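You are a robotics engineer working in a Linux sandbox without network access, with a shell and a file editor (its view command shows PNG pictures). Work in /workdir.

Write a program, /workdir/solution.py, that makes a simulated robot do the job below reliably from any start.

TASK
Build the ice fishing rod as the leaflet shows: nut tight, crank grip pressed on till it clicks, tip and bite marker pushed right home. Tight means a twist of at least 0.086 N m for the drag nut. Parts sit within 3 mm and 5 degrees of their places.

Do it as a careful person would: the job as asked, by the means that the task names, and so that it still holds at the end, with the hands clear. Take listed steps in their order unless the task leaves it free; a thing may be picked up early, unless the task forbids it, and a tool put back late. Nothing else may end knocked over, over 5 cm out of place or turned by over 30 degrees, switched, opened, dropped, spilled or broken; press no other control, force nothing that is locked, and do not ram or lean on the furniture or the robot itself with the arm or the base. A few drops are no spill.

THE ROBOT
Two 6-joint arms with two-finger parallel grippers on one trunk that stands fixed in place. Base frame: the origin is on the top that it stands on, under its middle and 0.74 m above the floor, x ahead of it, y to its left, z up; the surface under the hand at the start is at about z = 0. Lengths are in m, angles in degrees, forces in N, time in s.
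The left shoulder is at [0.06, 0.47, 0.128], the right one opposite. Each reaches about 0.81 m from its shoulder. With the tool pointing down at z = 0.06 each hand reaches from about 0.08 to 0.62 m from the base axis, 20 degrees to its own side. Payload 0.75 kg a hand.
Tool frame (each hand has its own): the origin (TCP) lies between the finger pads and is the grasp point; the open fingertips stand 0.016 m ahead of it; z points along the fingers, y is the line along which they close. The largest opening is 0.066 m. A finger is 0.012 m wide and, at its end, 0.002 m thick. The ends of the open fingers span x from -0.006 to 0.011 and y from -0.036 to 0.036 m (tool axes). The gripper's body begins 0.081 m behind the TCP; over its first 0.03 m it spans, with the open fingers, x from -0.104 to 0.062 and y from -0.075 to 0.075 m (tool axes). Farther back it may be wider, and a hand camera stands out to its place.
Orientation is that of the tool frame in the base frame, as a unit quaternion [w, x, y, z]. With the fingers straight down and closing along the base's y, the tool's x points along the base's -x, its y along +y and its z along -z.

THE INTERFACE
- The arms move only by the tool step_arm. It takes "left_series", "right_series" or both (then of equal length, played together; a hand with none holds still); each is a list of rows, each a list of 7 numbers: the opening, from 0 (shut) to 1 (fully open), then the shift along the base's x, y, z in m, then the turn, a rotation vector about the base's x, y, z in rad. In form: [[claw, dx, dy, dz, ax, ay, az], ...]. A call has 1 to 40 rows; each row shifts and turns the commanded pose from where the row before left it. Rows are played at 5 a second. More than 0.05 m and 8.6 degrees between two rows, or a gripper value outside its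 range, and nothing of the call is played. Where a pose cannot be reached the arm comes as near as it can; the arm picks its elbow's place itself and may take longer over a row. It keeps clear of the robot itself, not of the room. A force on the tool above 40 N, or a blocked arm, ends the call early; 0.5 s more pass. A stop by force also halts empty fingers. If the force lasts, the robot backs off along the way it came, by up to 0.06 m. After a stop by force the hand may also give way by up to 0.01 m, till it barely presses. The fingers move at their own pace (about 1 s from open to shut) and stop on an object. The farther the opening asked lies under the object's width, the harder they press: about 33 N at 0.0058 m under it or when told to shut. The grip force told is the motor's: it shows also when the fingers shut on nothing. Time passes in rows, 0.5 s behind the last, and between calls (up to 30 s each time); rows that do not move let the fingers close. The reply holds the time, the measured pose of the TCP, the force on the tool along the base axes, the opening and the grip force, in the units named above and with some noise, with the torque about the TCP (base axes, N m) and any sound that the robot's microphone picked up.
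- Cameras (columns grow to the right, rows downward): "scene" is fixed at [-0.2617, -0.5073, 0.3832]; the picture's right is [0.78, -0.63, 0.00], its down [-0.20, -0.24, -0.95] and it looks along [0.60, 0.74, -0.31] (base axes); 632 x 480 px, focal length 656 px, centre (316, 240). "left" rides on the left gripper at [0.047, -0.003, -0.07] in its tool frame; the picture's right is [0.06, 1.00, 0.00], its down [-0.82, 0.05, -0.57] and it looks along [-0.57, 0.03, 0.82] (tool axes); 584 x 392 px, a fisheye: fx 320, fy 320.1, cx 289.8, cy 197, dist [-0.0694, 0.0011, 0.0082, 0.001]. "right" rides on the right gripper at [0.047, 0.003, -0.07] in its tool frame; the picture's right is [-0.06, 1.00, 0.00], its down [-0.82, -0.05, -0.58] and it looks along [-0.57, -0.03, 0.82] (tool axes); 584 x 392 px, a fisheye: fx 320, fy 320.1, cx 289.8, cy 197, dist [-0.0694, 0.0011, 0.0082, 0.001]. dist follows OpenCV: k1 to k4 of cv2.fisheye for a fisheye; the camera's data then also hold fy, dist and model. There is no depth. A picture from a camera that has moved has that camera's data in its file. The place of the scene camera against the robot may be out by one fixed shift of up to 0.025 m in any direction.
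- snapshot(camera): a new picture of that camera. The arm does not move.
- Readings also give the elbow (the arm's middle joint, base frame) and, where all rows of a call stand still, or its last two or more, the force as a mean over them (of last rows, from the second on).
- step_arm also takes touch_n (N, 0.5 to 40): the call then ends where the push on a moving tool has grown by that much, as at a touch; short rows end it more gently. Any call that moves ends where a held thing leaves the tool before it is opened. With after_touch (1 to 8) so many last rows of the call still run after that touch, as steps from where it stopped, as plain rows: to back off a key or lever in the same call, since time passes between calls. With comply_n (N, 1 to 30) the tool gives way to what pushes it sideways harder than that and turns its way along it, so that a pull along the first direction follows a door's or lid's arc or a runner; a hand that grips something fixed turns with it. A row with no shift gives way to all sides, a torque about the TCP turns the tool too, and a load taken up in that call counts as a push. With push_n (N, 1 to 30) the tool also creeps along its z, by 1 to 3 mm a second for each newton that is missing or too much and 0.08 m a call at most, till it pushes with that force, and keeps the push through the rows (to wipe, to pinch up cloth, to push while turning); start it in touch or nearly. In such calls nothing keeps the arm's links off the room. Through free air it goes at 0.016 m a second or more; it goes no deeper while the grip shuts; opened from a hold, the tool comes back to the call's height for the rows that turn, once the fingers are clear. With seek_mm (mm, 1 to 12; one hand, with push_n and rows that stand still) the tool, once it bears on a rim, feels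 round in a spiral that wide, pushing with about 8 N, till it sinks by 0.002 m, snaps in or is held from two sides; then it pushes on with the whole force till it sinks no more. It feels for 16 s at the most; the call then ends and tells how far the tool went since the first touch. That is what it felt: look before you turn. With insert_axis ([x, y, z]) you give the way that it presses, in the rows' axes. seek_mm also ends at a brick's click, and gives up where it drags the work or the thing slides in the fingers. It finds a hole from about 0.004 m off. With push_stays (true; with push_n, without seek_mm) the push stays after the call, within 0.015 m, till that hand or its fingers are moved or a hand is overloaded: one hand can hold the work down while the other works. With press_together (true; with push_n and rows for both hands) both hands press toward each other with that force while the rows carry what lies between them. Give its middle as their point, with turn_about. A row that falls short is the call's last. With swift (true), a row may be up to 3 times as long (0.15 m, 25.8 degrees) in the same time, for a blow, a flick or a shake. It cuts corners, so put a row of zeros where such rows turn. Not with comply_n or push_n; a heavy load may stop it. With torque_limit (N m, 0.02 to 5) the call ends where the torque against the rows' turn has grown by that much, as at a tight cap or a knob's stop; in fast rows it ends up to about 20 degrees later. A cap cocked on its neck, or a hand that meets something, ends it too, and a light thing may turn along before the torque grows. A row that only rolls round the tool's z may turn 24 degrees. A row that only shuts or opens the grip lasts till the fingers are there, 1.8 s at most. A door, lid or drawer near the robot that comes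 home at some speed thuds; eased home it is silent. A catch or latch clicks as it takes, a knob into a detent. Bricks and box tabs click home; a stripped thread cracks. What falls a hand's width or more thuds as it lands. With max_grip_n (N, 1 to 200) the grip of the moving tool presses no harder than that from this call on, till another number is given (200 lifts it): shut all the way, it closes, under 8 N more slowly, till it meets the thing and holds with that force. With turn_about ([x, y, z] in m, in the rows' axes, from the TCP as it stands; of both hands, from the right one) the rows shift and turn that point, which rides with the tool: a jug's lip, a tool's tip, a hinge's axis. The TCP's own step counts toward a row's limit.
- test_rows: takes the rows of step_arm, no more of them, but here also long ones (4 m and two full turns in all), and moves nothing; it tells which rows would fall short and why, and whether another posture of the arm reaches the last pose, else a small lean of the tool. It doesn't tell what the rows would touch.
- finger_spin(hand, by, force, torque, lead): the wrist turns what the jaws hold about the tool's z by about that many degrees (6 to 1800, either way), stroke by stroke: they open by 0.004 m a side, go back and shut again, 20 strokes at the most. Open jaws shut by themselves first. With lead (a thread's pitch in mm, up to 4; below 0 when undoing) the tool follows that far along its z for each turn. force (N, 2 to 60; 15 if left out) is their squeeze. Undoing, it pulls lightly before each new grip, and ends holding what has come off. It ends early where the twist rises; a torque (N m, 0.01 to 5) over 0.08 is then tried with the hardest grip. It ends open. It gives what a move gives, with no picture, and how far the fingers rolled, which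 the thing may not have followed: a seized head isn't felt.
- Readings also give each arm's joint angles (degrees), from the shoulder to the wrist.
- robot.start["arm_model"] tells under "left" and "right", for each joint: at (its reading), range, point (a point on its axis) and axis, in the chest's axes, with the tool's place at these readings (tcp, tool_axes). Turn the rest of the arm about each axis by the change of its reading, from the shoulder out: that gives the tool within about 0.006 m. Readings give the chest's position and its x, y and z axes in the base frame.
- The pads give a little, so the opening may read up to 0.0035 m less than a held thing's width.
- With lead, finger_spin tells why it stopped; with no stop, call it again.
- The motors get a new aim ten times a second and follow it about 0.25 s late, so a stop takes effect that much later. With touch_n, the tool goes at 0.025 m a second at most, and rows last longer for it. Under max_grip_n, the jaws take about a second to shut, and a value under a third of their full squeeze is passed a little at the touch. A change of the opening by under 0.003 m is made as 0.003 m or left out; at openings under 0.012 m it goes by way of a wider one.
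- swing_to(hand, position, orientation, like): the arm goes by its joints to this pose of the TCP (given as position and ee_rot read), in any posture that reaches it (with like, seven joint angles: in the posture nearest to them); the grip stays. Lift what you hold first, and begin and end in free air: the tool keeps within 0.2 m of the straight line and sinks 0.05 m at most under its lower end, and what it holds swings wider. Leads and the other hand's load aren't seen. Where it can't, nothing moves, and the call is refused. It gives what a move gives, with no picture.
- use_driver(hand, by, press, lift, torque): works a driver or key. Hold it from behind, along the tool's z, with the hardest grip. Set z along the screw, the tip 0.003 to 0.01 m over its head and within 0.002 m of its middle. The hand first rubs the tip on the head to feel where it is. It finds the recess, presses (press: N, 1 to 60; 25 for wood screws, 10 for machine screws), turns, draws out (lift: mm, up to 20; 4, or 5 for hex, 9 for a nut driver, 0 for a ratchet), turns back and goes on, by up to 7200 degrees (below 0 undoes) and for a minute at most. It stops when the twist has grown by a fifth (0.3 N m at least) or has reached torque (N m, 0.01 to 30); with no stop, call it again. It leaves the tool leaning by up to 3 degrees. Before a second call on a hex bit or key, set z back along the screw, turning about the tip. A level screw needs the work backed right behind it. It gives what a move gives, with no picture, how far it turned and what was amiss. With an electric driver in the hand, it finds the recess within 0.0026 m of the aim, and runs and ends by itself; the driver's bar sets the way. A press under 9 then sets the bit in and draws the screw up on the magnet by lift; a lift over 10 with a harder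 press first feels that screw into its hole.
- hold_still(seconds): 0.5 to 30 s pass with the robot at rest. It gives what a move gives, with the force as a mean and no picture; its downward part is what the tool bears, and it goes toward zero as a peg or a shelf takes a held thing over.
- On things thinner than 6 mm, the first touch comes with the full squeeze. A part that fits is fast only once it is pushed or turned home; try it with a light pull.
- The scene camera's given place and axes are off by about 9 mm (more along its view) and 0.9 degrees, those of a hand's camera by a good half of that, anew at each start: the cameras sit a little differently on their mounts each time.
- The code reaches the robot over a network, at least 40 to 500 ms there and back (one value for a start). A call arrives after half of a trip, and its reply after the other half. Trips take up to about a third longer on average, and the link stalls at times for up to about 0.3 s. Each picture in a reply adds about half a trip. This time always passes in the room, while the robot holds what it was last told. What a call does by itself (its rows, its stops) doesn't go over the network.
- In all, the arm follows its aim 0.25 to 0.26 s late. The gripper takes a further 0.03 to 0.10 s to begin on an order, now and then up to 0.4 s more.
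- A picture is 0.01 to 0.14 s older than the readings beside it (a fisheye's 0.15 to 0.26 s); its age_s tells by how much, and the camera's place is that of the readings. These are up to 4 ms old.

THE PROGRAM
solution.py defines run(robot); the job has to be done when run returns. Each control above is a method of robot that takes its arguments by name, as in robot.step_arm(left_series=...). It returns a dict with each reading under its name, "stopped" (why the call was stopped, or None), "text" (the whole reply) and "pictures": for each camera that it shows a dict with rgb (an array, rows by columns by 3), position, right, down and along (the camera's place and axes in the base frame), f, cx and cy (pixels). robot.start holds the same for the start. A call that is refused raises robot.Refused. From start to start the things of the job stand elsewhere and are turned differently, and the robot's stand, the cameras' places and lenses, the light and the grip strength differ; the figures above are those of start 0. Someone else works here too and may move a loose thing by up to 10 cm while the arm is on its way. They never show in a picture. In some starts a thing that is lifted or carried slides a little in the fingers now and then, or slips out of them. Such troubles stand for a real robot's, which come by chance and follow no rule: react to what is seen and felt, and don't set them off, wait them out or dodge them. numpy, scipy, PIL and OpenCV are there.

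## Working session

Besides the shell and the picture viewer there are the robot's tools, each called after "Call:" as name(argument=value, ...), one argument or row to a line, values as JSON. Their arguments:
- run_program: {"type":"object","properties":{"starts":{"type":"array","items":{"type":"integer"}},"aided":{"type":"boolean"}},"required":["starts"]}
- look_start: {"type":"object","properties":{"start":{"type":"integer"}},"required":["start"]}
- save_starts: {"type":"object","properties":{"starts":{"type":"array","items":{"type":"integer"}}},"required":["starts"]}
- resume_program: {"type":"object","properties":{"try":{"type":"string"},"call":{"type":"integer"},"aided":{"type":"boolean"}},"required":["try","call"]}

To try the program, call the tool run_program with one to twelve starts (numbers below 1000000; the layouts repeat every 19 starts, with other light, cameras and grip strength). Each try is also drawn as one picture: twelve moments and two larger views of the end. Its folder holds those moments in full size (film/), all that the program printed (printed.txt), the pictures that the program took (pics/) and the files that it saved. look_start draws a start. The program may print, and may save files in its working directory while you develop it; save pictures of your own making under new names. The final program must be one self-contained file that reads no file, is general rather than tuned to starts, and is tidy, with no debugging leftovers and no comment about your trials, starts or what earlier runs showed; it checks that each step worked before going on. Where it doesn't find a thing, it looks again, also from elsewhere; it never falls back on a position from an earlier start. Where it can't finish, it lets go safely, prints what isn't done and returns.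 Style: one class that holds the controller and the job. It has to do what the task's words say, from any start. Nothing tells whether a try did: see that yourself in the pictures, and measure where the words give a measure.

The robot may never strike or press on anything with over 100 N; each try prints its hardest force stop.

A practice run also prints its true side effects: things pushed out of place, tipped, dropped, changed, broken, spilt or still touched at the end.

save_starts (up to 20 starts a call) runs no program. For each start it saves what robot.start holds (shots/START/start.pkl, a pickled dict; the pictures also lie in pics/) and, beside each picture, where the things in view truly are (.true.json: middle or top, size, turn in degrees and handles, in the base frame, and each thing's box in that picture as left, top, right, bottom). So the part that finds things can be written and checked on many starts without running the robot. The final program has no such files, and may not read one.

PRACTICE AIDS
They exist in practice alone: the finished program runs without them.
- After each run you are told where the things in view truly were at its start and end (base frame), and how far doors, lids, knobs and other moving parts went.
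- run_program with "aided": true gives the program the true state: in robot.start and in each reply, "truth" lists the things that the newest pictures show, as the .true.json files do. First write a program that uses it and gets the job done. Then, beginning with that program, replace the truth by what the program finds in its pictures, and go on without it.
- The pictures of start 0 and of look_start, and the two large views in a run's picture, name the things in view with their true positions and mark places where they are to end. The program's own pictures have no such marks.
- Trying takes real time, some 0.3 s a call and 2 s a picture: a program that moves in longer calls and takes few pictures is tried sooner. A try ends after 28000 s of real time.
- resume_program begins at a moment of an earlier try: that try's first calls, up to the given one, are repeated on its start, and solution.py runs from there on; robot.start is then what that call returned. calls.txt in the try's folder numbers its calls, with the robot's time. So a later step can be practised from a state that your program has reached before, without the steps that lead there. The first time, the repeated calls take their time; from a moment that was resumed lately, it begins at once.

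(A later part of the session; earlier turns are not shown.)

```bash
cd /workdir && cat src/parts.py
```

```text
# ---------------------------------------------------------------- the parts

LYING = pose(rot_y(90 * DEG))
ROD_AXIS = offset(z=13.6 * MM) @ LYING
SHOULDER, SPINDLE_TOP, SOCKET_MOUTH = 25.5 * MM, 40.5 * MM, 84.3 * MM
PIN_RADIUS, PIN_TOP, SPOOL_TOP = 22.6 * MM, 24 * MM, 13 * MM
CRANK_LENGTH, TIP_LENGTH = 25 * MM, 200 * MM
END_FOR_END = pose(rot_x(np.pi), (0, 0, CRANK_LENGTH))
JOINTS = {  # the part that takes it, the frame of the mouth on that part, how deep it goes, how much is left to a push
    'cork': ('handle', offset(z=SPINDLE_TOP), 32.5 * MM, 10 * MM),
    'spool': ('handle', offset(z=SPINDLE_TOP), 29.5 * MM, 4 * MM),
    'brass': ('handle', offset(z=SPINDLE_TOP), 16.1 * MM, 2 * MM),
    'nut': ('handle', offset(z=SPINDLE_TOP), 7.5 * MM, 2 * MM),
    'crank': ('spool', offset(x=PIN_RADIUS, z=PIN_TOP), 10 * MM, 4.5 * MM),
    'tip': ('handle', offset(x=SOCKET_MOUTH) @ ROD_AXIS, 31 * MM, 20 * MM),
    'marker': ('tip', offset(z=TIP_LENGTH), 18 * MM, 13.5 * MM)}
TUMBLES = {'handle': (134, -134), 'spool': (180, 90, -90), 'nut': (180, 90, -90)}  # how a fall may leave a part rolled
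REACHES = (10, 7, 5, 3, 2, 2)
SPINS = np.arange(0, 360, 15) * DEG
POST, FOOT = lathe(None, [(0, 60), (400, 60)], sides=12), lathe(None, [(0, 112), (60, 112)], sides=16)
BOARD, TIP_REST = block(None, (-115, -30, 0), (85, 30, 8)), block(None, (-7, -62, 0), (183, 18, 8))
SURVEY_POSES = [  # x, y, yaw and lean of a hand: together they show all of the table that the arms reach
    (0.17, 0.22, 180, -12), (0.27, 0.26, 180, 0), (0.33, 0.26, 180, 8), (0.12, 0.05, 180, -24), (0.17, -0.14, 180, -12),
    (0.3, -0.14, 180, 4), (0.34, -0.14, 135, -12), (0.3, -0.22, 90, -24), (0.12, -0.2, 180, -24), (0.3, -0.38, 90, -24),
    (0.34, -0.38, 180, -24), (0.34, 0.46, 180, -24), (0.34, 0.38, 225, -12), (0.3, 0.3, 270, -24), (0.3, 0.05, 180, -12)]


def make_part(title, solids, middle, colour, area, levels, lying=False, width=0.0, grip=(0, 0, 0, 0), tilt=1, least=0.6):
    """A part: its shape, and for finding it its main colour, that colour's area and its middle's heights at rest."""
    return Record(title=title, solids=solids, middle=np.array(middle) * MM, colour=colour, area=area * MM * MM,
                  levels=np.array(levels) * MM, lying=lying, width=width * MM, skin=skin(solids),
                  grip_spot=np.array([0, 0, grip[0]]) * MM, grip_depth=grip[1] * MM, grip_aside=grip[2] * MM,
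                  grip_above=grip[3] * MM, tilt=tilt, least=least, laid_out=2 if colour in ('black', 'white') else 1,
                  frame=None, carrier=None, home=None, touched=False, fallen=False, merit=0.0, missed=[], hitches=0)


def make_parts():
    """All parts, each with z along its own axis and the origin at the end that goes on first."""
    def face(colour, height, radius):
        return lathe(colour, [(height - 0.05, radius), (height + 0.05, radius)], sides=24)

    handle = [lathe('green', [(0, 35), (6, 35), (7.1, 33.9)], sides=48),
              block('green', (31.1, -10.6, -0.5), (52.3, 10.6, 24.7), 2.2),
              block('green', (-50.2, -11.9, -0.5), (-32.2, 11.9, 25.5), 2.2),
              lathe('green', [(50, 9.55), (83.7, 9.55), (84.3, 9)], ROD_AXIS),
              lathe('cork', [(-150.3, 11.4), (-144.7, 13.6), (-100, 14.1), (-49.7, 12.3)], ROD_AXIS),
              lathe(None, [(7, 4), (25.5, 4), (39, 3.2), (40.5, 2)], sides=12)]
    spool = [lathe('red', [(11.8, 29.3), (13, 29.3)], sides=48), lathe('red', [(0, 29.3), (1.3, 29.3)], sides=48),
             lathe('line', [(1.3, 27.3), (11.8, 27.3)]), face('hole', 13, 4.27), face('hole', 0, 4.27)]
    nut = [lathe('black', [(4, 12.55), (12.7, 12.55), (14, 11.2)]), lathe('black', [(0, 7), (4, 7)], sides=24),
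           face('brass', 14, 5.45), face('brass', 0, 5.45)]
    tip = [lathe('black', [(0, 2.4), (1.3, 3.95), (30.5, 3.95)]), lathe('black', [(30.2, 6.8), (55.2, 6.8), (60, 3.4)]),
           lathe('yellow', [(59.5, 2.26), (199, 1.8), (200.5, 1)], sides=16)]
    marker = [lathe('orange', [(0, 5.45), (24.1, 5.45), (27, 3)]), lathe(None, [(27, 1.3), (51, 1.3)], sides=8),
              lathe('red', [(50.9, 1.9), (52.4, 3.4), (56.2, 3.4), (57.7, 1.9)], sides=16)]
    crank = [lathe('white', [(0, 6.02), (22.1, 6.5), (25, 5.25)]), face('end', 25, 5.25)]
    cork = [lathe('cork', [(0, 15.95), (3, 15.95)]), face('hole', 3, 4.7)]
    brass = [lathe('brass', [(0, 10.8), (2, 10.8)]), face('hole', 2, 4.85)]
    parts = {
        'handle': make_part('handle', handle, (8, 0, 12), 'green', 5200, [12], False, 23.8, (0, 16, 3, 16), 0.3),
        'cork': make_part('cork washer', cork, (0, 0, 1.5), 'cork', 760, [19.5, 9.5, 1.5], False, 32, (1.5, 12.5, 3, 8), 1.5, 0.72),
        'spool': make_part('spool', spool, (0, 0, 11), 'red', 2700, [11], False, 58, (4, 16, 3, 13), 0.3),
        'brass': make_part('brass washer', brass, (0, 0, 1), 'brass', 320, [19, 9, 1], False, 22, (1, 13, 3, 8), 1.5),
        'nut': make_part('drag nut', nut, (0, 0, 10), 'black', 520, [10, 18], False, 25, (8, 16, 0, 10), 1),
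        'crank': make_part('crank grip', crank, (0, 0, 12.5), 'white', 300, [6.5, 14.5], True, 13, (14, 12.8, 3, 12), 5, 0.45),
        'tip': make_part('tip', tip, (0, 0, 45), 'yellow', 620, [20, 6], True, 14, (44, 11, 3, 14), 0.5),
        'marker': make_part('bite marker', marker, (0, 0, 13), 'orange', 290, [20, 5.5], True, 11, (17, 12, 3, 12), 2)}
    for name, (base, mouth, depth, spare) in JOINTS.items():
        vars(parts[name]).update(base=parts[base], mouth=mouth, depth=depth, spare=spare, seat=mouth @ offset(z=-depth))
    for name, part in parts.items():
        part.rolls = np.array((0, *TUMBLES.get(name, ()))) * DEG
    parts['handle'].grip_spot = np.array([-41, 0, 12]) * MM
    return parts


def resting(part, spot, yaw, roll=0.0):
    """The frame of a part that rests with its middle at that spot."""
    rotation = rot_z(yaw) @ (LYING[:3, :3] if part.lying else rot_x(roll))
    return pose(rotation, spot - rotation @ part.middle)


def foot_of(part, frame):
    return carry(frame, part.skin)[:, 2].min()


def tumbled(part, frame):
    return not part.lying and frame[2, 2] < 0.5


def yaw_of(part, frame):
    return heading(frame[:3, 2 if part.lying else 0])


def colour_map(view, colour):
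    """How much each pixel looks like that colour, from 0 to 1; white counts where it outshines its surroundings."""
    if colour not in view.maps:
        tone = tones(view.rgb)
        view.maps[colour] = np.exp(-0.25 * unlike(colour, tone) ** 2)
        if colour == 'white':
            light = cv2.GaussianBlur(tone[..., 0] + 2 * tone[..., 2], (0, 0), 1)
            stride = int(np.clip(2 / view.pose[2, 3], 4, 22))
            around = cv2.resize(percentile_filter(light[::stride, ::stride], 70, 13), light.shape[::-1])
            view.maps[colour] = np.clip((light - around) / 0.2, 0, 1) * (unlike(colour, tone) < 2)
    return view.maps[colour].astype(np.float32)


def slide(view, part, frame, span, others=()):
    """Move a frame across the line of sight to where its outline fits the picture's borders best."""
    marks = outline(view, part.solids, frame, others, 120)
    if len(marks.points) < 10:
        return frame
    steps = np.linspace(-span, span, 31)
    shifts = np.stack(np.meshgrid(steps, steps), -1).reshape(-1, 2)
    pixels, gap = marks.pixels[:, None] + shifts, max(2, span / 20) * marks.normals[:, None]
    inner, outer = sample(view.rgb, pixels - gap), sample(view.rgb, pixels + gap)
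    clear, _ = clearness(marks, inner, outer, (outer - inner) / 6)
    total = np.mean(clear * sample(view.free, pixels), 0) - 0.1 * np.linalg.norm(shifts, axis=1) / span
    middle = carry(frame, marks.points).mean(0)
    ray = to_rays(view, to_pixels(view, middle) + shifts[np.argmax(total)])
    return offset(*(view.pose[:3, 3] + ray * np.linalg.norm(middle - view.pose[:3, 3]) - middle)) @ frame


def blob_guesses(view, part):
    """Frames in which the part might rest, from patches of its colour that have about its size."""
    mask = ((colour_map(view, part.colour) > 0.45) * view.free).astype(np.uint8)
    count, labels, stats, _ = cv2.connectedComponentsWithStats(cv2.morphologyEx(mask, cv2.MORPH_CLOSE, np.ones((3, 3))))
    eye, found = view.pose[:3, 3], []
    for label in np.flatnonzero(stats[1:, cv2.CC_STAT_AREA] > 25) + 1:
        spots = to_level(view, np.argwhere(labels == label)[:, ::-1], part.levels[0])
        centre = spots.mean(0)
        distance = np.linalg.norm(centre - eye)
        size = len(spots) * (distance / view.focal[0]) ** 2 * np.sqrt(distance / abs(eye[2] - centre[2])) / part.area
        if not (0.25 < size < 2.5 and distance < min(0.55, 1.8 * eye[2])):
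            continue
        way = np.append(np.linalg.eigh(np.cov(spots[:, :2].T))[1][:, 1], 0)
        if part.colour == 'yellow':
            guesses = [resting(part, centre + side * way * shift, heading(side * way)) for side in (1, -1)
                       for along in [(spots - centre) @ way * side] for shift in (along.min() - 0.015, along.max() - 0.155)]
        else:
            sides = (1, -1) if part.lying or part.colour == 'green' else (1,)
            rolls = part.rolls if part.fallen else (0,)
            guesses = [resting(part, centre, heading(side * way), roll) for side in sides for roll in rolls]
            rise = (eye - centre) / (eye - centre)[2]
            guesses = [offset(*(-rise * foot_of(part, guess) * tumbled(part, guess))) @ guess for guess in guesses]
        found.append((abs(np.log(size)), guesses))
    return [guess for _, guesses in sorted(found, key=lambda entry: entry[0])[:6] for guess in guesses]


def fit_near(view, part, expected, spread, span, others, pivot=None):
    """The best fit from several first guesses round the expected frame; a held part may have swung on its pivot."""
    def rating(found):
        drift = difference(found.frame, expected, part.middle)
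        return found.score - 0.08 * np.log1p(drift @ firmness @ drift / 4)

    slid, firmness = slide(view, part, expected, span, others), np.linalg.inv(spread)
    fits = [fit(view, part, guess, expected, firmness, others, reaches)
            for guess, reaches in ((slid, REACHES), (slid, REACHES[3:]), (expected, REACHES[2:]))]
    if max(found.score for found in fits) < 0.75:
        swings = [np.zeros(3)] if pivot is None else [pivot * angle * DEG for angle in (0, -24, -10, 10, 24)]
        for swung in swings:
            guess = change(expected, np.r_[0, 0, 0, swung], carry(expected, part.grip_spot))
            guess = slide(view, part, guess, span + 25, others)
            fits += [fit(view, part, guess, expected, firmness / 10, others, reaches) for reaches in ((14, *REACHES), REACHES[2:])]
    return max(fits, key=rating)


def fit_resting(view, part, guess):
    """Fit a part that is at rest, starting near the guess."""
    prior = slide(view, part, guess, 12)
    firmness = firm(0.015, (8 if part.fallen else 2) * DEG, 15 * DEG, rise=0.006)
    found = max((fit(view, part, prior, prior, firmness, reaches=reaches) for reaches in (REACHES, REACHES[3:])),
                key=lambda found: found.score)
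    height = carry(found.frame, part.middle)[2]
    distance = np.linalg.norm(found.frame[:3, 3] - view.pose[:3, 3])
    if np.abs(height - part.levels).min() > 0.012 + 0.05 * distance + 0.012 * part.fallen:
        found.score = 0.0
    found.merit = merit(view, part, found) if found.score else 0.0
    return found


def merit(view, part, found):
    """How surely a fit is that part, with nothing else to go by: all its colours seen, bordered and filled."""
    marks, shares = found.marks, []
    for colour in {piece.colour for piece in part.solids} & set(PALETTE):
        own = marks.inside == colour
        if own.sum() < 3:
            return 0.0
        shares.append(found.support[own].mean() * min(1.0, 0.35 + own.sum() / np.sum(marks.wanted == colour)))
    own = marks.inside == part.colour
    fill = 2 * sample(colour_map(view, part.colour), (marks.pixels[own] - 2 * marks.normals[own])[None]).mean()
    if part.colour == 'white':
        fill = (outshines(view, found.frame) - 0.03) / 0.08 * (found.seen > 0.8)
    if part.colour == 'red' and part.fallen:  # only its pin tells the spool's top from its underside
        fill = min(fill, 0.85 if tumbled(part, found.frame) else pin_bearing(view, found.frame, [])[1] / 0.08)
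    return np.sqrt(min(shares) * np.mean(shares)) * np.clip(fill, 0, 1)


def lightness(view, points):
    return tones(sample(view.rgb, to_pixels(view, np.asarray(points))[None])[0])[:, 0]


def outshines(view, crank):
    """By how much the lying crank grip is brighter than what lies beside it and beyond its ends, at the least."""
    middle, along = carry(crank, (0, 0, CRANK_LENGTH / 2)), crank[:3, 2]
    across, spread = unit(np.cross(along, middle - view.pose[:3, 3])), np.linspace(-1, 1, 9)[:, None] * MM
    own = np.percentile(lightness(view, np.vstack([middle + 9 * spread * along + k * MM * across for k in (-3, 0, 3)])), 70)
    sides = [middle + 10 * spread * along + side * 9 * MM * across for side in (-1, 1)]
    sides += [middle + 4 * spread * across + side * 17.5 * MM * along for side in (-1, 1)]
    return own - max(lightness(view, points).mean() for points in sides)


def wrong_way_round(view, crank):
    """Whether the lying crank grip's outline fits better end for end, or its hole shows where it should be closed."""
    end, frame = UP * CRANK_LENGTH, crank.frame
    sight = carry(inverse(frame), view.pose[:3, 3]) - end
    if np.linalg.norm(sight) > 0.2 or unit(sight)[2] < -0.7:
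        return False
    if unit(sight)[2] < 0.6:
        level, firmness = resting(crank, carry(frame, crank.middle), yaw_of(crank, frame)), firm(3 * MM, 1.5 * DEG, 3 * DEG)
        own, other = (fit(view, crank, guess, guess, firmness, reaches=(3, 2, 2, 2)) for guess in (level, level @ END_FOR_END))
        return other.score > own.score + 0.03
    across = unit(np.cross(sight, UP))
    spots = end + np.arange(-1.5, 1.6, 0.25)[:, None] * MM * unit(np.cross(across, sight))
    left, middle, right = (np.mean([lightness(view, carry(frame, spots + (shift + k) * MM * across)) for k in (-0.8, 0, 0.8)], 0)
                           for shift in (-3.5, 0, 3.5))
    return (np.minimum(left, right) - middle).max() > 0.25


def pin_bearing(view, spool, others):
    """The angle about the spool's axis at which its pin stands out against its face, and how clearly."""
    angles = np.arange(0, 360, 0.5) * DEG
    across = np.array([-1.2, 0, 1.2, -3.4, -2.8, 2.8, 3.4]) * MM
    stick = np.array([(PIN_RADIUS, y, z) for y in across for z in np.linspace(SPOOL_TOP + 3 * MM, PIN_TOP - 0.5 * MM, 6)])
    pixels = to_pixels(view, carry(spool, np.array([stick @ rot_z(angle).T for angle in angles])))
    eye, rays = view.pose[:3, 3], to_rays(view, pixels.reshape(-1, 2))
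    face = lathe(None, [(12.9, 28.3), (13, 28.3)])
    valid = (first_hit(eye, rays, [(face, spool)] + others)[0] == 0).reshape(pixels.shape[:2]) * sample(view.free, pixels)
    tone = tones(sample(view.rgb, pixels)).reshape(len(angles), len(across), -1, 3)
    valid = valid.reshape(tone.shape[:3])
    beside = np.sum(tone[:, 3:] * valid[:, 3:, :, None], (1, 2)) / (valid[:, 3:].sum((1, 2))[:, None] + 1e-6)
    odd = np.linalg.norm((tone - beside[:, None, None]) * (0.6, 1, 0.5), axis=-1) * valid
    score = odd[:, :3].sum((1, 2)) / 18 - odd[:, 3:].sum((1, 2)) / (valid[:, 3:].sum((1, 2)) + 1e-6)
    score *= valid[:, 3:].mean((1, 2)) > 0.4
    apart = wrap(angles - angles[np.argmax(score)])
    peak = np.maximum(score - 0.5 * score.max(), 0) * (np.abs(apart) < 8 * DEG)
    return angles[np.argmax(score)] + peak @ apart / (peak.sum() + 1e-9), score.max() - score[np.abs(apart) > 15 * DEG].max()
```

```bash
cd /workdir && sed -n 1,400p src/job.py
```

```text
    # ------------------------------------------------------------ picking up

    def lies_flat(self, part):
        """Whether a part is a washer that is off its peg, or may be."""
        return len(part.levels) == 3 and (part.touched or carry(part.frame, part.middle)[2] < part.levels[:2].mean())

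    def grasps(self, part):
        """Tool poses that would grip a loose part, each with what speaks against it, the plainest first."""
        found, frame, spot, yaws = [], part.frame, part.grip_spot, SPINS
        depth = FINGER_END - spot[2] if self.lies_flat(part) else part.grip_depth
        sides = (0, 10, -10, 20, -20, 30, -30) if part.lying else (0,)
        if part is self.handle or part is self.parts['crank']:
            yaws = yaw_of(part, frame) + np.array([0, np.pi])
        elif part.lying:
            yaws = [yaw_of(part, frame)]
        for yaw in yaws:
            for lean in (0, 8, -8, 16, -16, 24, -24) if part is not self.parts['nut'] else (0,):
                for side in sides:
                    tool = pointing(carry(frame, spot), yaw, lean * DEG, side * DEG) @ offset(-part.grip_aside, 0, -depth)
                    found.append((abs(lean) / 12 + abs(side) / 25 + part.lying * abs(yaw - yaws[0]) / 4, tool))
        return sorted(found, key=lambda entry: entry[0])

    def plan_grasp(self, part, arms, grasps, suits=lambda arm, hold: 0):
        """The best arm and tool pose among the grasps; suits tells what speaks against a hold, or None."""
        best, shape = None, hand_shape(min(part.width + 14 * MM, OPENING))
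        for arm in arms:
            pieces = self.obstacles(arm, part)
            for cost, tool in grasps:
                if best and cost > best[0]:
                    break
                strain = self.ease(arm, tool, shape, pieces)
                if strain is not None:
                    cost += strain + 0.15 * np.linalg.norm(turn_vector(tool[:3, :3] @ arm.frame[:3, :3].T)) + 0.3 * arm.parked
                    later = suits(arm, inverse(tool) @ part.frame) if not best or cost < best[0] else None
                    if later is not None and (not best or cost + later < best[0]):
                        best = cost + later, arm, tool
        if best is None:
            raise Mishap(f'no grasp for the {part.title} is within reach')
        return best[1:]

    def strayed(self, part, frame, limit):
        """Whether a part has turned out to be elsewhere than at that frame, or to point another way."""
        miss = difference(part.frame, frame, part.middle)
        return np.linalg.norm(miss[:3]) > limit or np.linalg.norm(miss[3:]) > 25 * DEG

    def approach(self, part, plan):
        """Bring open fingers round a part, by a plan that gives an arm and a tool pose. Return the arm."""
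        if part.frame is None:
            self.survey([part])
        for _ in range(6):
            arm, tool = plan()
            above = tool @ offset(z=-0.05) if tool[2, 2] < -0.8 else pointing(tool[:3, 3], heading(tool[:3, 0]))
            self.travel(arm, self.raised(arm, above))
            hold = inverse(tool) @ part.frame
            self.find(arm, part)
            if self.view.arm is not arm or self.strayed(part, tool @ hold, 0.025):
                continue
            again, tool = plan()
            if again is not arm:
                continue
            hold = inverse(tool) @ part.frame
            arm.grip = min(part.width + 14 * MM, OPENING)
            (self.move if tool[:3, 0] @ arm.frame[:3, 0] > 0.8 else self.travel)(arm, tool @ offset(z=-0.035))
            self.look(arm)
            if not self.track(part) or self.strayed(part, tool @ hold, 0.015):
                continue
            tool = part.frame @ inverse(hold)
            self.move(arm, tool @ offset(z=-part.grip_above), within=MM)
            self.look(arm)
            self.track(part)
            if self.strayed(part, tool @ hold, 0.006):
                continue
            tool = part.frame @ inverse(hold)
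            if self.lies_flat(part):
                self.move(arm, offset(z=2 * MM) @ tool, within=0.6 * MM)
                self.advance(arm, offset(z=-2 * MM) @ tool, -UP, 1.5 * MM)
            else:
                self.move(arm, tool, within=0.6 * MM, step=0.006)
            return arm
        raise Mishap(f'the {part.title} did not stay where it was seen')

    def has(self, arm, part):
        """Whether the shut fingers stand as far apart as that part would keep them."""
        return -6 * MM < arm.width - part.width < (12 if part.fallen else 3) * MM

    def grip(self, arm, part):
        self.jaws(arm, 0)
        part.touched, part.missed = True, []
        if not self.has(arm, part):
            raise Mishap(f'the fingers did not close on the {part.title}')
        arm.holds, part.hitches = part, 0
        self.attach(part, arm, self.where(part), (1, 0.4, 1), (1.5, 3, 2))
        part.frame[1, 3] -= carry(part.frame, part.grip_spot)[1]

    def pick(self, part, plan):
        """Pick a loose part up, unless a hand has it already, and see how it lies in the hand. Return the arm."""
        if part.carrier is not None:
            return part.carrier
        arm = self.approach(part, plan)
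        self.grip(arm, part)
        self.move(arm, offset(z=0.03) @ arm.frame, step=0.008)
        if not self.has(arm, part):
            raise Mishap(f'the {part.title} has slipped out')
        self.look(arm)
        self.track(part)
        return arm

    def put_down(self, arm, place):
        """Lay the held part down at that frame."""
        part, tool = arm.holds, place @ inverse(arm.holds.frame)
        tool = offset(z=max(-carry(tool, (0, 0, FINGER_END))[2], 0)) @ tool
        self.travel(arm, offset(z=0.03) @ tool)
        self.move(arm, offset(z=-0.7 * MM) @ tool, step=0.006, free=False)
        self.set_down(part, self.where(part), 4 * MM, 4 * DEG)
        self.let_go(arm, rise=0.05)
        self.find(arm, part)

    def free_spots(self, arm, part):
        """Spots on the table within an arm's easy reach, each with the room round it."""
        pieces, side = self.obstacles(arm, part), np.sign(arm.shoulder[1])
        spots = [np.array([x, side * y + 0.03 * (1 - side), part.levels.min()])
                 for x in (0.13, 0.18, 0.23, 0.28) for y in (0.08, 0.14, 0.2, 0.26, 0.32)]
        return [(spot, gap) for spot in spots for gap in [distance_to(pieces, spot[None], limit=0.06)] if gap > 0.03]

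    def plan_place(self, arm, part, rotation, *holds):
        """The best free place for a part, turned like that but for its yaw, that the hand can reach in all these holds.

        Return the cost and the frame, or None.
        """
        pieces, options = self.obstacles(arm, part), []
        shapes = [hand_shape(min(part.width + 8 * MM, OPENING), carry(hold, part.skin)) for hold in holds]
        for spot, gap in self.free_spots(arm, part):
            for yaw in SPINS[::2]:
                place = pose(rot_z(yaw) @ rotation)
                place = offset(*(spot - carry(place, part.middle))[:2], -foot_of(part, place)) @ place
                strains = [self.ease(arm, offset(z=2 * MM) @ place @ inverse(hold), shape, pieces) for hold, shape in zip(holds, shapes)]
                if None not in strains:
                    options.append((np.mean(strains) + (0.06 - gap) / 0.02, place))
        return min(options, key=lambda entry: entry[0], default=None)

    def put_aside(self, arm):
        """Lay the held part down wherever there is room for it."""
        part = arm.holds
        best = self.plan_place(arm, part, resting(part, UP, 0)[:3, :3], part.frame)
        if best is None:
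            raise Mishap(f'there is no room to lay the {part.title} down')
        self.put_down(arm, best[1])

    def let_go(self, arm, room=8 * MM, rise=0.03):
        """Open the fingers and draw them back."""
        self.jaws(arm, arm.width + room)
        arm.holds = None
        self.move(arm, arm.frame @ offset(z=-rise), step=0.01)

    # ------------------------------------------------------------ the handle's place

    def rate_place(self, frame, things, fixtures, least_gap=0.008):
        """What speaks against a frame of the handle: both hands are to reach it, and the whole rod needs room."""
        (x, y), yaw = frame[:2, 3], yaw_of(self.handle, frame)
        reach = max(np.hypot(*((x, y) - arm.shoulder[:2])) for arm in self.arms)
        gap = min(distance_to(things, carry(frame, self.handle.skin[::3]), limit=0.025), distance_to(fixtures, carry(frame, LANE)))
        cost = np.hypot(x - 0.22, y) / 0.05 + max(reach - 0.53, 0) / 0.01 + abs(wrap(yaw + 90 * DEG)) / (25 * DEG) - gap / 0.006
        return cost if gap > least_gap else cost + 20

    def lay_out_handle(self, handle):
        """Put the handle where the rod can be built, unless it lies about as well already."""
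        if handle.frame is None:
            self.survey([handle])
        fixtures = self.fixtures()
        things = self.pieces(handle) + fixtures
        if handle.carrier is None and self.rate_place(handle.frame, things, fixtures, 0) < self.place_limit:
            return
        places = [pose(rot_z(yaw * DEG), (x, y, 0)) for x in np.arange(0.18, 0.31, 0.015)
                  for y in np.arange(-0.06, 0.1, 0.015) for yaw in range(-110, -69, 10)]
        cost, place = min(((self.rate_place(frame, things, fixtures), frame) for frame in places), key=lambda entry: entry[0])
        shape = hand_shape(handle.width + 8 * MM)

        def suits(arm, hold):
            return self.ease(arm, place @ inverse(hold), shape, self.obstacles(arm, handle))

        if handle.carrier or self.rate_place(handle.frame, things, fixtures) > cost + 0.7:
            self.put_down(self.pick(handle, lambda: self.plan_grasp(handle, self.arms, self.grasps(handle), suits)), place)
        self.place_limit = cost + 3

    # ------------------------------------------------------------ fitting a part

    def plan_spin(self, arm, hold, target, width, spins=SPINS):
        """The best turn about its own axis for a held part to reach a target: the cost and the tool pose, or None."""
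        shape, pieces, best = hand_shape(width), self.obstacles(arm, arm.holds), None
        for spin in spins:
            tool = target @ pose(rot_z(spin)) @ inverse(hold)
            strain = self.ease(arm, tool, shape, pieces) if tool[2, 2] < -0.5 else None
            if strain is not None and (best is None or strain + 3 * (1 + tool[2, 2]) < best[0]):
                best = strain + 3 * (1 + tool[2, 2]), tool
        return best

    def place_of(self, part):
        return self.where(part.base) @ part.seat

    def plan_fetch(self, part, grasps, arms):
        """The best arm and grasp that let a part reach its place."""
        def suits(arm, hold):
            best = self.plan_spin(arm, hold, self.place_of(part), part.width + 6 * MM, SPINS[::2])
            return best and best[0]

        return self.plan_grasp(part, arms, grasps(part), suits)

    def fetch(self, part, grasps, arms):
        return self.pick(part, lambda: self.plan_fetch(part, grasps, arms))

    def before_mouth(self, arm, back):
        """The tool pose that holds a part so far before its mouth."""
        part = arm.holds
        best = self.plan_spin(arm, part.frame, self.place_of(part), part.width + 6 * MM)
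        if best is None:
            raise Mishap(f'the {part.title} cannot be brought to its place as it is held')
        return offset(*((part.depth + back) * self.place_of(part)[:3, 2])) @ best[1]

    def tool_for(self, arm, target):
        """The tool pose that brings the held part's end and axis to the target, with the least turn."""
        held = self.where(arm.holds)
        return pose(swing(held[:3, 2], target[:3, 2]) @ held[:3, :3], target[:3, 3]) @ inverse(arm.holds.frame)

    def mouth_of(self, part, lift):
        """The frame of a part's mouth. The thin tip's height is taken from the table, on which the rod lies level."""
        mouth = self.where(part.base) @ part.mouth
        return offset(z=ROD_AXIS[2, 3] + lift - mouth[2, 3]) @ mouth if part.base.lying else mouth

    def line_up(self, arm, lift):
        """Bring the held part to just before its mouth, by sight of both."""
        part, base = arm.holds, arm.holds.base
        for _ in range(4):
            self.look(arm)
            if not (self.has(arm, part) and self.track(part)):
                raise Mishap(f'the {part.title} is not seen in the hand')
            if not any([self.track(thing) for thing in (base.carrier, base) if thing is not None]):
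                raise Mishap(f'the {base.title} is not where it was')
            goal = self.tool_for(arm, self.mouth_of(part, lift) @ offset(z=3 * MM))
            miss = np.linalg.norm(difference(goal, arm.frame, part.frame[:3, 3])[:3])
            self.move(arm, goal, 0.5 * MM, step=0.01)
            if miss < 3 * MM:
                return

    def shake(self, arm, way, size):
        """Rub to and fro across the way in, keeping the push."""
        across = unit(np.cross(way, arm.frame[:3, 3] - arm.shoulder))
        for side in (across, np.cross(way, across)):
            shifts = [offset(*(side * size * share)) for share in (0.5, 1, 0.5, 0, -0.5, -1, -0.5, 0)]
            self.follow(arm, [backward(arm.shoulder, shift @ arm.frame) for shift in shifts], free=False)

    def enter(self, arm, short, lift):
        """Try to bring the held part to that much short of its seat. Tell whether it has gone in.

        Where it catches it is rubbed about, but not on the springy tip, which would only follow.
        """
        part = arm.holds
        self.line_up(arm, lift)
        mouth = self.mouth_of(part, lift)
        goal, way = self.tool_for(arm, mouth @ offset(z=short - part.depth)), -mouth[:3, 2]
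        try:
            for size in (0,) if part.base.lying else (0, 2 * MM, 2.5 * MM, 3 * MM):
                if size:
                    self.shake(arm, way, size)
                left = self.advance(arm, goal, way)
                print('   feed', part.title, 'left', round(left / MM, 1), 'at', (inverse(mouth) @ self.where(part))[:3, 3] / MM, self.reply[arm.name + '_force'])
                if left < part.spare:
                    return True
        except Mishap:
            if 'left the tool' in self.reply['text']:
                raise
        return False

    def feed(self, arm, short=0.0, finish=lambda part: True):
        """Feed the held part in at its mouth and finish the joint; where that fails, draw it back and try again."""
        part = arm.holds
        for lift in (0, -1.5, 1.5, 0, -3, 3) if part.base.lying else (0, 0, 0):
            if self.enter(arm, short, lift * MM) and finish(part):
                return
            self.back_out(arm)
        raise Mishap(f'the {part.title} does not go on')

    def back_out(self, arm):
        """Draw the held part back along its axis till it is clear of its mouth."""
        mouth = self.where(arm.holds.base) @ arm.holds.mouth
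        inside = (mouth - self.where(arm.holds))[:3, 3] @ mouth[:3, 2]
        self.move(arm, offset(*(mouth[:3, 2] * (inside + 8 * MM))) @ arm.frame, step=0.005, free=False)
        self.loosen(self.handle, (2, 2, 0), (0, 0, 2))
        self.loosen(arm.holds, (1, 0, 1), (0, 3, 0))

    def leave_on(self, arm):
        """Let go of the held part at its seat."""
        part = arm.holds
        spin = rot_z(heading((inverse(self.place_of(part)) @ self.where(part))[:3, 0]))
        self.let_go(arm, 6 * MM, 0.02)
        self.attach(part, part.base, self.place_of(part) @ pose(spin), (1, 1, 1), (2, 2, 2))
        self.loosen(self.handle, (2, 2, 0), (0, 0, 2))

    def easiest(self, arm, tools, width, *left_out):
        """Those of the tool poses that the arm can take with its fingers that far apart, the easiest first."""
        shape, pieces = self.shape_of(arm, width), self.obstacles(arm, *left_out)
        rated = [(strain + 0.1 * np.linalg.norm(turn_vector(tool[:3, :3] @ arm.frame[:3, :3].T)), tool)
                 for tool in tools for strain in [self.ease(arm, tool, shape, pieces)] if strain is not None]
        if not rated:
            raise Mishap(f'the {arm.name} hand has no room where it is to go')
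        return [tool for _, tool in sorted(rated, key=lambda entry: entry[0])]

    def view_poses(self, arm, spot, height=0.075, slant=0.0):
        """Tool poses from which the camera looks down on a spot at that slant, from different sides."""
        tools, chosen = [pointing((0, 0, height), yaw, slant - 25 * DEG) for yaw in SPINS], []
        eyes = [spot + rot_z(yaw)[:, 0] * np.tan(slant) * (height + 0.06) for yaw in SPINS]
        for tool in self.easiest(arm, [offset(*(eye - (tool @ arm.mount)[:3, 3])[:2]) @ tool for eye, tool in zip(eyes, tools)], OPENING):
            if all(tool[:3, 1] @ other[:3, 1] < 0.3 for other in chosen):
                chosen.append(tool)
        return chosen

    def sight_on_base(self, part):
        """Look in the last picture for a part anywhere between its seat and its mouth. Tell whether it is there."""
        others, fits = self.hiders(part, self.place_of(part)), []
        spread = np.linalg.inv(firm(1.5 * MM, 3 * DEG, 3 * DEG, self.place_of(part)[:3, 2], 3 * MM))
        spin = np.eye(3) if part.carrier is not part.base else rot_z(heading((inverse(part.seat) @ part.frame)[:3, 0]))
        for share in (0, 0.27, 0.54, 0.8):
            guess = self.place_of(part) @ pose(spin, (0, 0, share * part.depth))
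            found = fit_near(self.view, part, guess, spread, 12, others)
            *aside, found.out = (inverse(self.place_of(part)) @ found.frame)[:3, 3]
            if found.score > 0.55 and np.hypot(*aside) < 4 * MM and found.out > -5 * MM:
                fits.append(found)
        if not fits:
            return False
        found = max(fits, key=lambda found: found.score)
        frame, play = (found.frame, 3) if found.out > 2 * MM else (self.place_of(part) @ pose(spin), 1)
        self.attach(part, part.base, frame, np.abs(part.seat[:3, :3]) @ (1.5, 1.5, play), (2, 2, 2))
        return self.track(part)

    def mounted(self, part):
        """Whether a part that has left the hand is on its base; if not, it counts as loose again."""
        if not part.touched or any(part.carrier is arm for arm in self.arms):
            return False
        arm = self.right if part.base.lying or part.seat[0, 3] > 0.03 or self.left.parked else self.left
        arm.grip = OPENING
        for tool in self.view_poses(arm, carry(self.place_of(part), part.middle))[:2]:
            self.travel(arm, tool)
            self.look(arm)
            if self.track(part.base) and self.sight_on_base(part):
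                return True
        if part.carrier is not None:
            self.set_down(part, self.where(part), 0.03, 1.0)
        return False

    # ------------------------------------------------------------ the reel

    def slip_on(self, part):
        """Put a washer, the spool or the nut on the spindle."""
        if not self.mounted(part):
            arm = self.fetch(part, self.grasps, self.arms)
            self.travel(arm, self.before_mouth(arm, 0.02))
            self.loosen(self.handle, (2, 2, 0), (0, 0, 2))
            self.feed(arm, max(FINGER_END - part.frame[2, 3], 0) + 0.5 * MM)
            self.leave_on(arm)
            self.find(arm, self.handle)
            if not self.track(part):
                raise Mishap(f'the {part.title} is not seen on the spindle')
        if part is not self.parts['nut']:
            self.settle(part)

    def settle(self, part):
        """Nudge a part off the spindle's shoulder, where it hangs unless it is centred."""
        handle, arm = self.handle, self.view.arm
        for tries in range(6):
            aside, height = part.frame[:2, 3], part.frame[2, 3]
            if height < part.seat[2, 3] + 4 * MM and (height < SHOULDER - 6 * MM or np.linalg.norm(aside) < (0.55 + 0.1 * tries) * MM):
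                return
            spot = np.append(-unit(aside) * min(tries, 3) * 0.4 * MM, height if height > SHOULDER + 3 * MM else SHOULDER - 0.5 * MM)
            tools = [handle.frame @ pointing(spot, heading(aside) + side * 90 * DEG) for side in (-1, 1)]
            arm.grip = min(part.width + 6 * MM, OPENING)
            hold = inverse(handle.frame) @ self.easiest(arm, [tool @ offset(-PAD_MIDDLE, 0, -FINGER_END) for tool in tools], arm.grip, handle)[0]
            self.move(arm, offset(z=0.02) @ handle.frame @ hold, MM)
            self.find(arm, handle)
            self.move(arm, offset(z=4 * MM) @ handle.frame @ hold, 0.5 * MM)
            self.advance(arm, handle.frame @ hold, -UP)
            self.jaws(arm, 0, 6)
            self.let_go(arm, 6 * MM, 0.02)
            self.loosen(handle, (1, 1, 0), (0, 0, 1))
            self.find(arm, handle)
            if not self.sight_on_base(part):
                raise Mishap(f'the {part.title} is not seen on the spindle')
        raise Mishap(f'the {part.title} does not slide down the spindle')

    def hold_handle(self):
        """Take the cork in the left hand, leaning away from the spindle so that the right hand has room."""
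        handle, arm = self.handle, self.left
        shape, best = hand_shape(44 * MM), None
        pieces = self.obstacles(arm, handle) + [(SWEEP, handle.frame)]
        for turned in (0, np.pi):
            for lean in range(0, 50, 5):
                tool = handle.frame @ pointing((-128 * MM, 0, 13.6 * MM), turned, -lean * DEG * np.cos(turned))
                tool = tool @ offset(-PAD_MIDDLE, 0, -11 * MM)
                strain = self.ease(arm, tool, shape, pieces)
                if strain is not None and (best is None or strain + lean / 90 < best[0]):
                    best = strain + lean / 90, inverse(handle.frame) @ tool
```

```bash
cd /workdir && sed -n 400,790p src/job.py
```

```text
                    best = strain + lean / 90, inverse(handle.frame) @ tool
        if best is None:
            raise Mishap('the handle cannot be held')
        arm.grip = 46 * MM
        self.travel(arm, offset(z=0.045) @ handle.frame @ best[1])
        self.find(arm, handle)
        self.move(arm, offset(z=0.02) @ handle.frame @ best[1], within=MM)
        self.move(arm, handle.frame @ best[1], within=0.7 * MM, step=0.006)
        self.jaws(arm, 0)
        if abs(arm.width - 26 * MM) > 4 * MM:
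            raise Mishap('the fingers did not close on the cork')
        arm.holds = handle
        self.centre(arm)
        self.loosen(handle, (1.5, 1.5, 0.3), (0.3, 0.3, 2))

    def release_handle(self):
        self.let_go(self.left, 16 * MM, 0.04)
        self.set_down(self.handle, self.handle.frame, 3 * MM, 2 * DEG)

    def round_nut(self, height=0.0):
        """The right hand's pose at the beginning of a stroke, with the fingertips just over the spool's pin."""
        joints = backward(self.right.shoulder, pointing(carry(self.handle.frame, (0, 0, 34.5 * MM + FINGER_END + height)), 0))
        return forward(self.right.shoulder, np.r_[joints[:5], -STROKE / 2])

    def twist(self, arm):
        """The torque against a tightening turn, as a mean of some readings."""
        readings = [self.reply[arm.name + '_torque'][2]]
        for _ in range(5):
            self.read(self.robot.hold_still(seconds=0.5))
            readings.append(self.reply[arm.name + '_torque'][2])
        return np.mean(readings)

    def tighten_nut(self):
        """Screw the nut down stroke by stroke with the right wrist, while the left hand holds the handle."""
        nut, handle, arm = self.parts['nut'], self.handle, self.right
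        self.hold_handle()
        arm.grip = 40 * MM
        self.travel(arm, self.round_nut(0.05))
        self.look(arm)
        if not self.track(handle):
            raise Mishap('the handle is not where it was')
        self.move(arm, self.round_nut(0.016), MM)
        running, tight = [], False
        for _ in range(14):
            self.look(arm)
            self.track(handle)
            self.track(nut)
            if np.any(np.abs(difference(self.round_nut(), arm.frame, np.zeros(3))[:3]) > np.array([1.5, 1.5, 2.5]) * MM):
                self.move(arm, self.round_nut(), 0.8 * MM, step=0.006)
                self.centre(arm)
            self.jaws(arm, 0)
            if abs(arm.width - nut.width + MM) > 3 * MM:
                raise Mishap('the fingers did not close on the nut')
            if self.roll(arm, STROKE / 2 - 25 * DEG, torque_limit=0.1):
                running.append(self.twist(arm))
            else:
                for _ in range(8):
                    self.roll(arm, arm.joints[5] + 4 * DEG)
                    twist = self.twist(arm)
                    print('    twist', round(twist, 3), np.round(running, 3), arm.joints[5] / DEG)
                    tight = twist > np.median(running or [0.03]) + 0.15
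                    if tight:
                        break
            self.jaws(arm, 31 * MM)
            self.loosen(handle, (1, 1, 0.5), (0.4, 0.4, 1))
            self.loosen(nut, (0, 0, 1), (0, 0, 0))
            if tight:
                break
            self.roll(arm, -STROKE / 2)
        self.let_go(arm, 8 * MM, 0.03)
        self.release_handle()
        self.find(arm, handle)
        self.loosen(nut, (0, 0, 1), (0, 0, 0))
        if not (tight and self.track(nut) and nut.frame[2, 3] < NUT_HOME + 2.5 * MM):
            raise Mishap('the drag nut is not down and tight')

    # ------------------------------------------------------------ the crank

    def find_pin(self, arm):
        """Look straight down on the spool and turn its frame's x toward the pin."""
        spool, handle = self.parts['spool'], self.handle
        arm.grip = OPENING
        for tool in self.view_poses(arm, handle.frame[:3, 3]):
            self.travel(arm, tool)
            self.find(arm, handle)
            if self.track(spool):
                angle, clear = pin_bearing(self.view, self.where(spool), self.pieces(spool))
                if clear > 0.15:
                    spool.frame = spool.frame @ pose(rot_z(angle))
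                    return
        raise Mishap("the spool's pin is not seen")

    def crank_grasp(self, frame):
        """The tool pose that takes the lying crank grip aslant from its closed end, so that it can be stood up."""
        crank = self.parts['crank']
        return pointing(carry(frame, crank.grip_spot), yaw_of(crank, frame), 47 * DEG) @ offset(-4.5 * MM, 0, -13 * MM)

    def lay_out_crank(self, target):
        """Lay the crank grip down where, and turned so that, a hand can take it aslant and bring it to the target."""
        crank, shape, places = self.parts['crank'], hand_shape(27 * MM), []
        for arm in self.arms:
            frame = resting(crank, np.zeros(3), 0)
            fitting = self.plan_spin(arm, inverse(self.crank_grasp(frame)) @ frame, target, crank.width + 6 * MM)
            pieces = self.obstacles(arm, crank)
            for spot, gap in self.free_spots(arm, crank) if fitting else ():
                for yaw in SPINS[::2]:
                    frame = resting(crank, spot, yaw)
                    strain = self.ease(arm, self.crank_grasp(frame), shape, pieces)
                    if strain is not None:
                        places.append((fitting[0] + strain - gap / 0.06, frame))
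        places = [frame for _, frame in sorted(places, key=lambda entry: entry[0])]

        def cost_of(arm, hold, count=12):
            pieces = self.obstacles(arm, crank)
            for rank, place in enumerate(places[:count]):
                strain = self.ease(arm, place @ inverse(hold), shape, pieces)
                if strain is not None:
                    yield strain + 0.1 * rank, place

        def suits(arm, hold):
            return min((cost for cost, _ in cost_of(arm, hold)), default=None)

        arm = self.pick(crank, lambda: self.plan_grasp(crank, self.arms, self.grasps(crank), suits))
        options = list(cost_of(arm, crank.frame, 100))
        if not options:
            raise Mishap('the crank grip cannot be laid out as it is held')
        self.put_down(arm, min(options, key=lambda entry: entry[0])[1])

    def fit_crank(self, crank):
        """Stand the crank grip on the spool's pin and press it down till it clicks."""
        if not self.mounted(crank):
            if crank.carrier is None:
                self.find_pin(self.right)
            if crank.carrier is None or crank.frame[2, 2] > -0.35:
                self.lay_out_crank(self.place_of(crank))
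            arm = self.fetch(crank, lambda part: [(0, self.crank_grasp(part.frame))], self.arms)
            self.travel(arm, self.before_mouth(arm, 0.02))
            self.loosen(self.handle, (2, 2, 0), (0, 0, 2))
            self.clicked = False
            self.feed(arm, 1.5 * MM)
            self.leave_on(arm)
            self.find(arm, self.handle)
            if not self.track(crank):
                raise Mishap('the crank grip is not seen on its pin')
        if not self.clicked:
            self.press_down(self.view.arm, crank)

    def press_down(self, arm, crank):
        """Press on the crank grip's top with both fingertips, harder and harder, till it clicks."""
        top = carry(self.where(crank), (0, 0, CRANK_LENGTH))
        tools = [pointing(top, yaw) @ offset(-PAD_MIDDLE, 0, -FINGER_END) for yaw in SPINS]
        tool, arm.grip = self.easiest(arm, tools, 20 * MM, crank)[0], 20 * MM
        self.travel(arm, offset(z=0.015) @ tool)
        self.find(arm, self.handle)
        if not self.track(crank):
            raise Mishap('the crank grip is not seen on its pin')
        tool = offset(*(carry(self.where(crank), (0, 0, CRANK_LENGTH)) - top)) @ tool
        self.jaws(arm, 3.5 * MM)
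        for leeway in np.linspace(1, 2, 5) * MM:
            self.move(arm, offset(z=2.5 * MM) @ tool, 0.6 * MM)
            self.advance(arm, offset(z=-2 * MM) @ tool, -UP, 1.5 * MM)
            if np.linalg.norm((arm.frame - tool)[:2, 3]) < leeway:
                break
            self.move(arm, offset(z=3 * MM) @ arm.frame, free=False)
        touch = arm.told
        for force in range(20, 80, 7):
            if self.clicked or self.reply[arm.name + '_force'][2] > 33 or not self.command(self.pushing(arm, touch, -force * UP)):
                break
            print('   press', force, self.reply[arm.name + '_force'], (inverse(tool) @ arm.frame)[:3, 3] / MM, self.clicked)
        self.centre(arm)
        self.move(arm, offset(z=0.02) @ arm.frame, free=False)
        if not self.clicked:
            raise Mishap('the crank grip has not clicked')

    # ------------------------------------------------------------ the tip and the marker

    def sight_tip(self, arm):
        """Look at the tip's thin end from above."""
        tip = self.parts['tip']
        end = self.where(tip) @ offset(z=TIP_LENGTH)
        self.travel(arm, pointing(end[:3, 3], heading(end[:3, 2])) @ offset(-0.03, 0.025, -0.04))
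        self.look(arm)
        self.loosen(tip, (0, 0, 0), (0.5, 0.5, 0.5))
        if not self.track(tip):
            raise Mishap('the tip is not where it was')

    def squeeze(self, force):
        """Push with that force with the right hand, and against it with the left one."""
        self.command({**self.pushing(self.right, self.right.told, force), **self.pushing(self.left, self.left.told, -force)})

    def push_home(self, part):
        """Push the part in the right hand against the handle in the left one. Tell whether it stopped at its seat."""
        way, seat = -self.place_of(part)[:3, 2], self.place_of(part)[:3, 3] - self.left.frame[:3, 3]
        left, start = np.inf, self.left.frame
        for force in (6, 11, 16, 16, 16, 16, 16, 16):
            self.squeeze(force * way)
            before, left = left, (self.left.frame[:3, 3] + seat - self.where(part)[:3, 3]) @ way
            print('   push', force, round(left / MM, 1), self.reply['right_force'], self.reply['left_force'])
            if left < -6 * MM or force > 15 and before - left < 0.4 * MM:
                break
        self.squeeze(0 * way)
        self.handle.frame = offset(*(self.left.frame - start)[:2, 3]) @ self.handle.frame
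        return -6 * MM < left < 3 * MM

    def push_on(self, part):
        """Push the tip into the socket, or the marker onto the tip, while the left hand holds the handle."""
        arm, home = self.right, False
        if self.mounted(part):
            self.hold_handle()
            self.regrip(arm, part)
            home = self.push_home(part)
            if not home:
                self.back_out(arm)
        else:
            self.fetch(part, self.grasps, [arm])
            self.travel(arm, self.raised(arm, self.before_mouth(arm, 0.045)))
            self.hold_handle()
        if not home:
            if part.base.lying:
                self.sight_tip(arm)
            self.travel(arm, self.before_mouth(arm, 0.013))
            self.feed(arm, finish=self.push_home)
        self.leave_on(arm)
        self.release_handle()
        if not self.mounted(part) or (inverse(part.seat) @ part.frame)[2, 3] > 2.5 * MM:
            raise Mishap(f'the {part.title} is not home')

    def regrip(self, arm, part):
        """Take hold of the tip or the marker where it sits on the rod."""
        arm.grip = part.width + 14 * MM
        for height in (0.03, 0.012, 0):
            frame = self.where(part)
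            tool = pointing(carry(frame, part.grip_spot), heading(frame[:3, 2])) @ offset(-part.grip_aside, 0, -part.grip_depth - height)
            (self.travel if height > 0.02 else self.move)(arm, tool)
            self.move(arm, tool, 0.7 * MM)
            self.look(arm)
            self.track(part.base)
            self.track(part)
        self.grip(arm, part)

    # ------------------------------------------------------------ the job

    def fit_nut(self, nut):
        self.slip_on(nut)
        self.tighten_nut()

    def caught(self, part):
        """Whether a held part is so far in, or so near a level mouth, that lifting it might lift the rod."""
        if part is self.handle or not self.known(part.base):
            return False
        mouth = self.where(part.base) @ part.mouth
        *aside, before = carry(inverse(mouth), self.where(part)[:3, 3])
        return np.hypot(*aside) < 0.01 and before < (-2 * MM if mouth[2, 2] > 0.5 else 0.015)

    def look_for(self, part):
        """Look from above for a loose part that may have moved. Return the arm that is best placed for it."""
        def handiest():
            return min(self.arms, key=lambda arm: np.linalg.norm(part.frame[:3, 3] - arm.shoulder) + 0.1 * arm.parked)

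        if part.frame is None:
            self.survey([part])
        arm = handiest()
        self.park(self.other(arm))
        self.travel(arm, self.view_poses(arm, carry(part.frame, part.middle), 0.115)[0])
        self.loosen(part, (5, 5, 0), (0, 0, 5))
        self.find(arm, part)
        return handiest()

    def stands(self, part):
        """Find a part that has fallen, and tell from close by whether it is the right way up."""
        arm = self.look_for(part)
        for tool in self.view_poses(arm, carry(part.frame, part.middle), 0.09, 25 * DEG)[:2] if len(part.rolls) > 1 else ():
            self.travel(arm, tool)
            self.look(arm)
            if self.search(part) and not tumbled(part, part.frame):
                break
        return not tumbled(part, part.frame)

    def turn_up(self, part):
        """Take a tumbled part aslant, and lay it down with the hand aslant the other way, which rolls it a quarter turn."""
        def aslant(yaw, slant):
            tilts = (0, slant) if part is self.handle else (slant, 0)
            depth = 13 * MM if part is self.parts['nut'] else 9 * MM
            return pointing(carry(part.frame, part.grip_spot), yaw, *tilts) @ offset(-PAD_MIDDLE, 0, -depth)

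        def grasps():
            along = heading(part.frame[:3, 0 if part is self.handle else 2])
            yaws = SPINS[::2] if part.frame[2, 2] < -0.9 else (along, along + np.pi)
            return [(0, aslant(yaw, slant)) for slant in SLANTS for yaw in yaws]

        def release(arm, hold):
            tilts = {np.arccos((aslant(0, slant) @ hold)[2, 2]): slant for slant in SLANTS}
            tilt = min(tilts, key=lambda tilt: tilt + np.pi * (tilt > 55 * DEG and np.abs(part.rolls - tilt).min() > 20 * DEG))
            frame = aslant(0, tilts[tilt]) @ hold
            holds = [inverse(aslant(0, slant)) @ frame for slant in SLANTS[:2]] if tumbled(part, frame) else [hold]
            best = self.plan_place(arm, part, frame[:3, :3], *holds)
            return (best[0] + tilt / (15 * DEG), best[1]) if best else (None, None)

        arm = self.pick(part, lambda: self.plan_grasp(part, self.arms, grasps(), lambda arm, hold: release(arm, hold)[0]))
        _, place = release(arm, part.frame)
        if place is None:
            raise Mishap(f'there is no room to turn the {part.title} over')
        self.put_down(arm, place)
        arm.grip = OPENING

    def set_upright(self, part):
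        for tries in range(7):
            doubtful = part.carrier is None and not (tries and tumbled(part, part.frame))
            if doubtful and self.stands(part):
                return
            self.turn_up(part)
        raise Mishap(f'the {part.title} does not come to rest the right way up')

    def recover(self):
        """After a mishap, free the handle, rise, and look for the handle and for what has left the fingers."""
        self.read(self.robot.hold_still(seconds=1.0))
        for arm in (self.right, self.left):
            part = arm.holds
            if part is not None and part.carrier is None:
                self.release_handle()
            elif part is not None and (not self.has(arm, part) or self.caught(part)):
                self.set_down(part, self.where(part), 0.03, 1.0)
                arm.holds, part.fallen = None, True
            if arm.holds is None and not arm.grip:
                self.jaws(arm, arm.width + 8 * MM)
            self.move(arm, self.raised(arm, arm.frame), step=0.01, free=False)
        for arm in self.arms:
            if arm.holds is None:
                arm.grip = OPENING
            elif arm.holds.hitches and not arm.holds.fallen:
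                self.put_aside(arm)
            else:
                arm.holds.hitches = 1
        for part in self.parts.values():
            if part.fallen and (part is self.handle or not self.mounted(part)):
                self.set_upright(part)
            elif part is self.handle and part.carrier is None and part.frame is not None:
                self.look_for(part)
            part.fallen = False

    def attempt(self, step, *arguments):
        """Try a step till it works. Tell whether it did."""
        for tries in range(ATTEMPTS):
            try:
                if tries:
                    self.recover()
                step(*arguments)
                return True
            except (Mishap, self.robot.Refused) as mishap:
                print('trouble:', mishap)
        return False

    def take_step(self, step, part):
        """Take one step, with the handle in a good place and nothing else in the hands."""
        if not any(arm.holds is part for arm in self.arms):
            self.lay_out_handle(self.handle)
        step(part)

    def clear_hands(self):
        for arm in self.arms:
            if arm.holds:
                self.put_aside(arm)
            self.park(arm)

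    def build(self):
        """Take the leaflet's steps in their order, then clear the hands and tell what is left undone."""
        steps = {'handle': self.lay_out_handle, 'cork': self.slip_on, 'spool': self.slip_on, 'brass': self.slip_on,
                 'nut': self.fit_nut, 'crank': self.fit_crank, 'tip': self.push_on, 'marker': self.push_on}
        undone = list(steps)
        self.attempt(self.bend_elbows)
        self.attempt(self.survey, list(self.parts.values()))
        while undone and self.attempt(self.take_step, steps[undone[0]], self.parts[undone[0]]):
            undone.pop(0)
        if undone:
            self.attempt(self.recover)
        self.attempt(self.clear_hands)
        print('Not done: ' + ', '.join(self.parts[name].title for name in undone) if undone else 'The rod is built.')


def run(robot):
    RodBuilder(robot).build()
```

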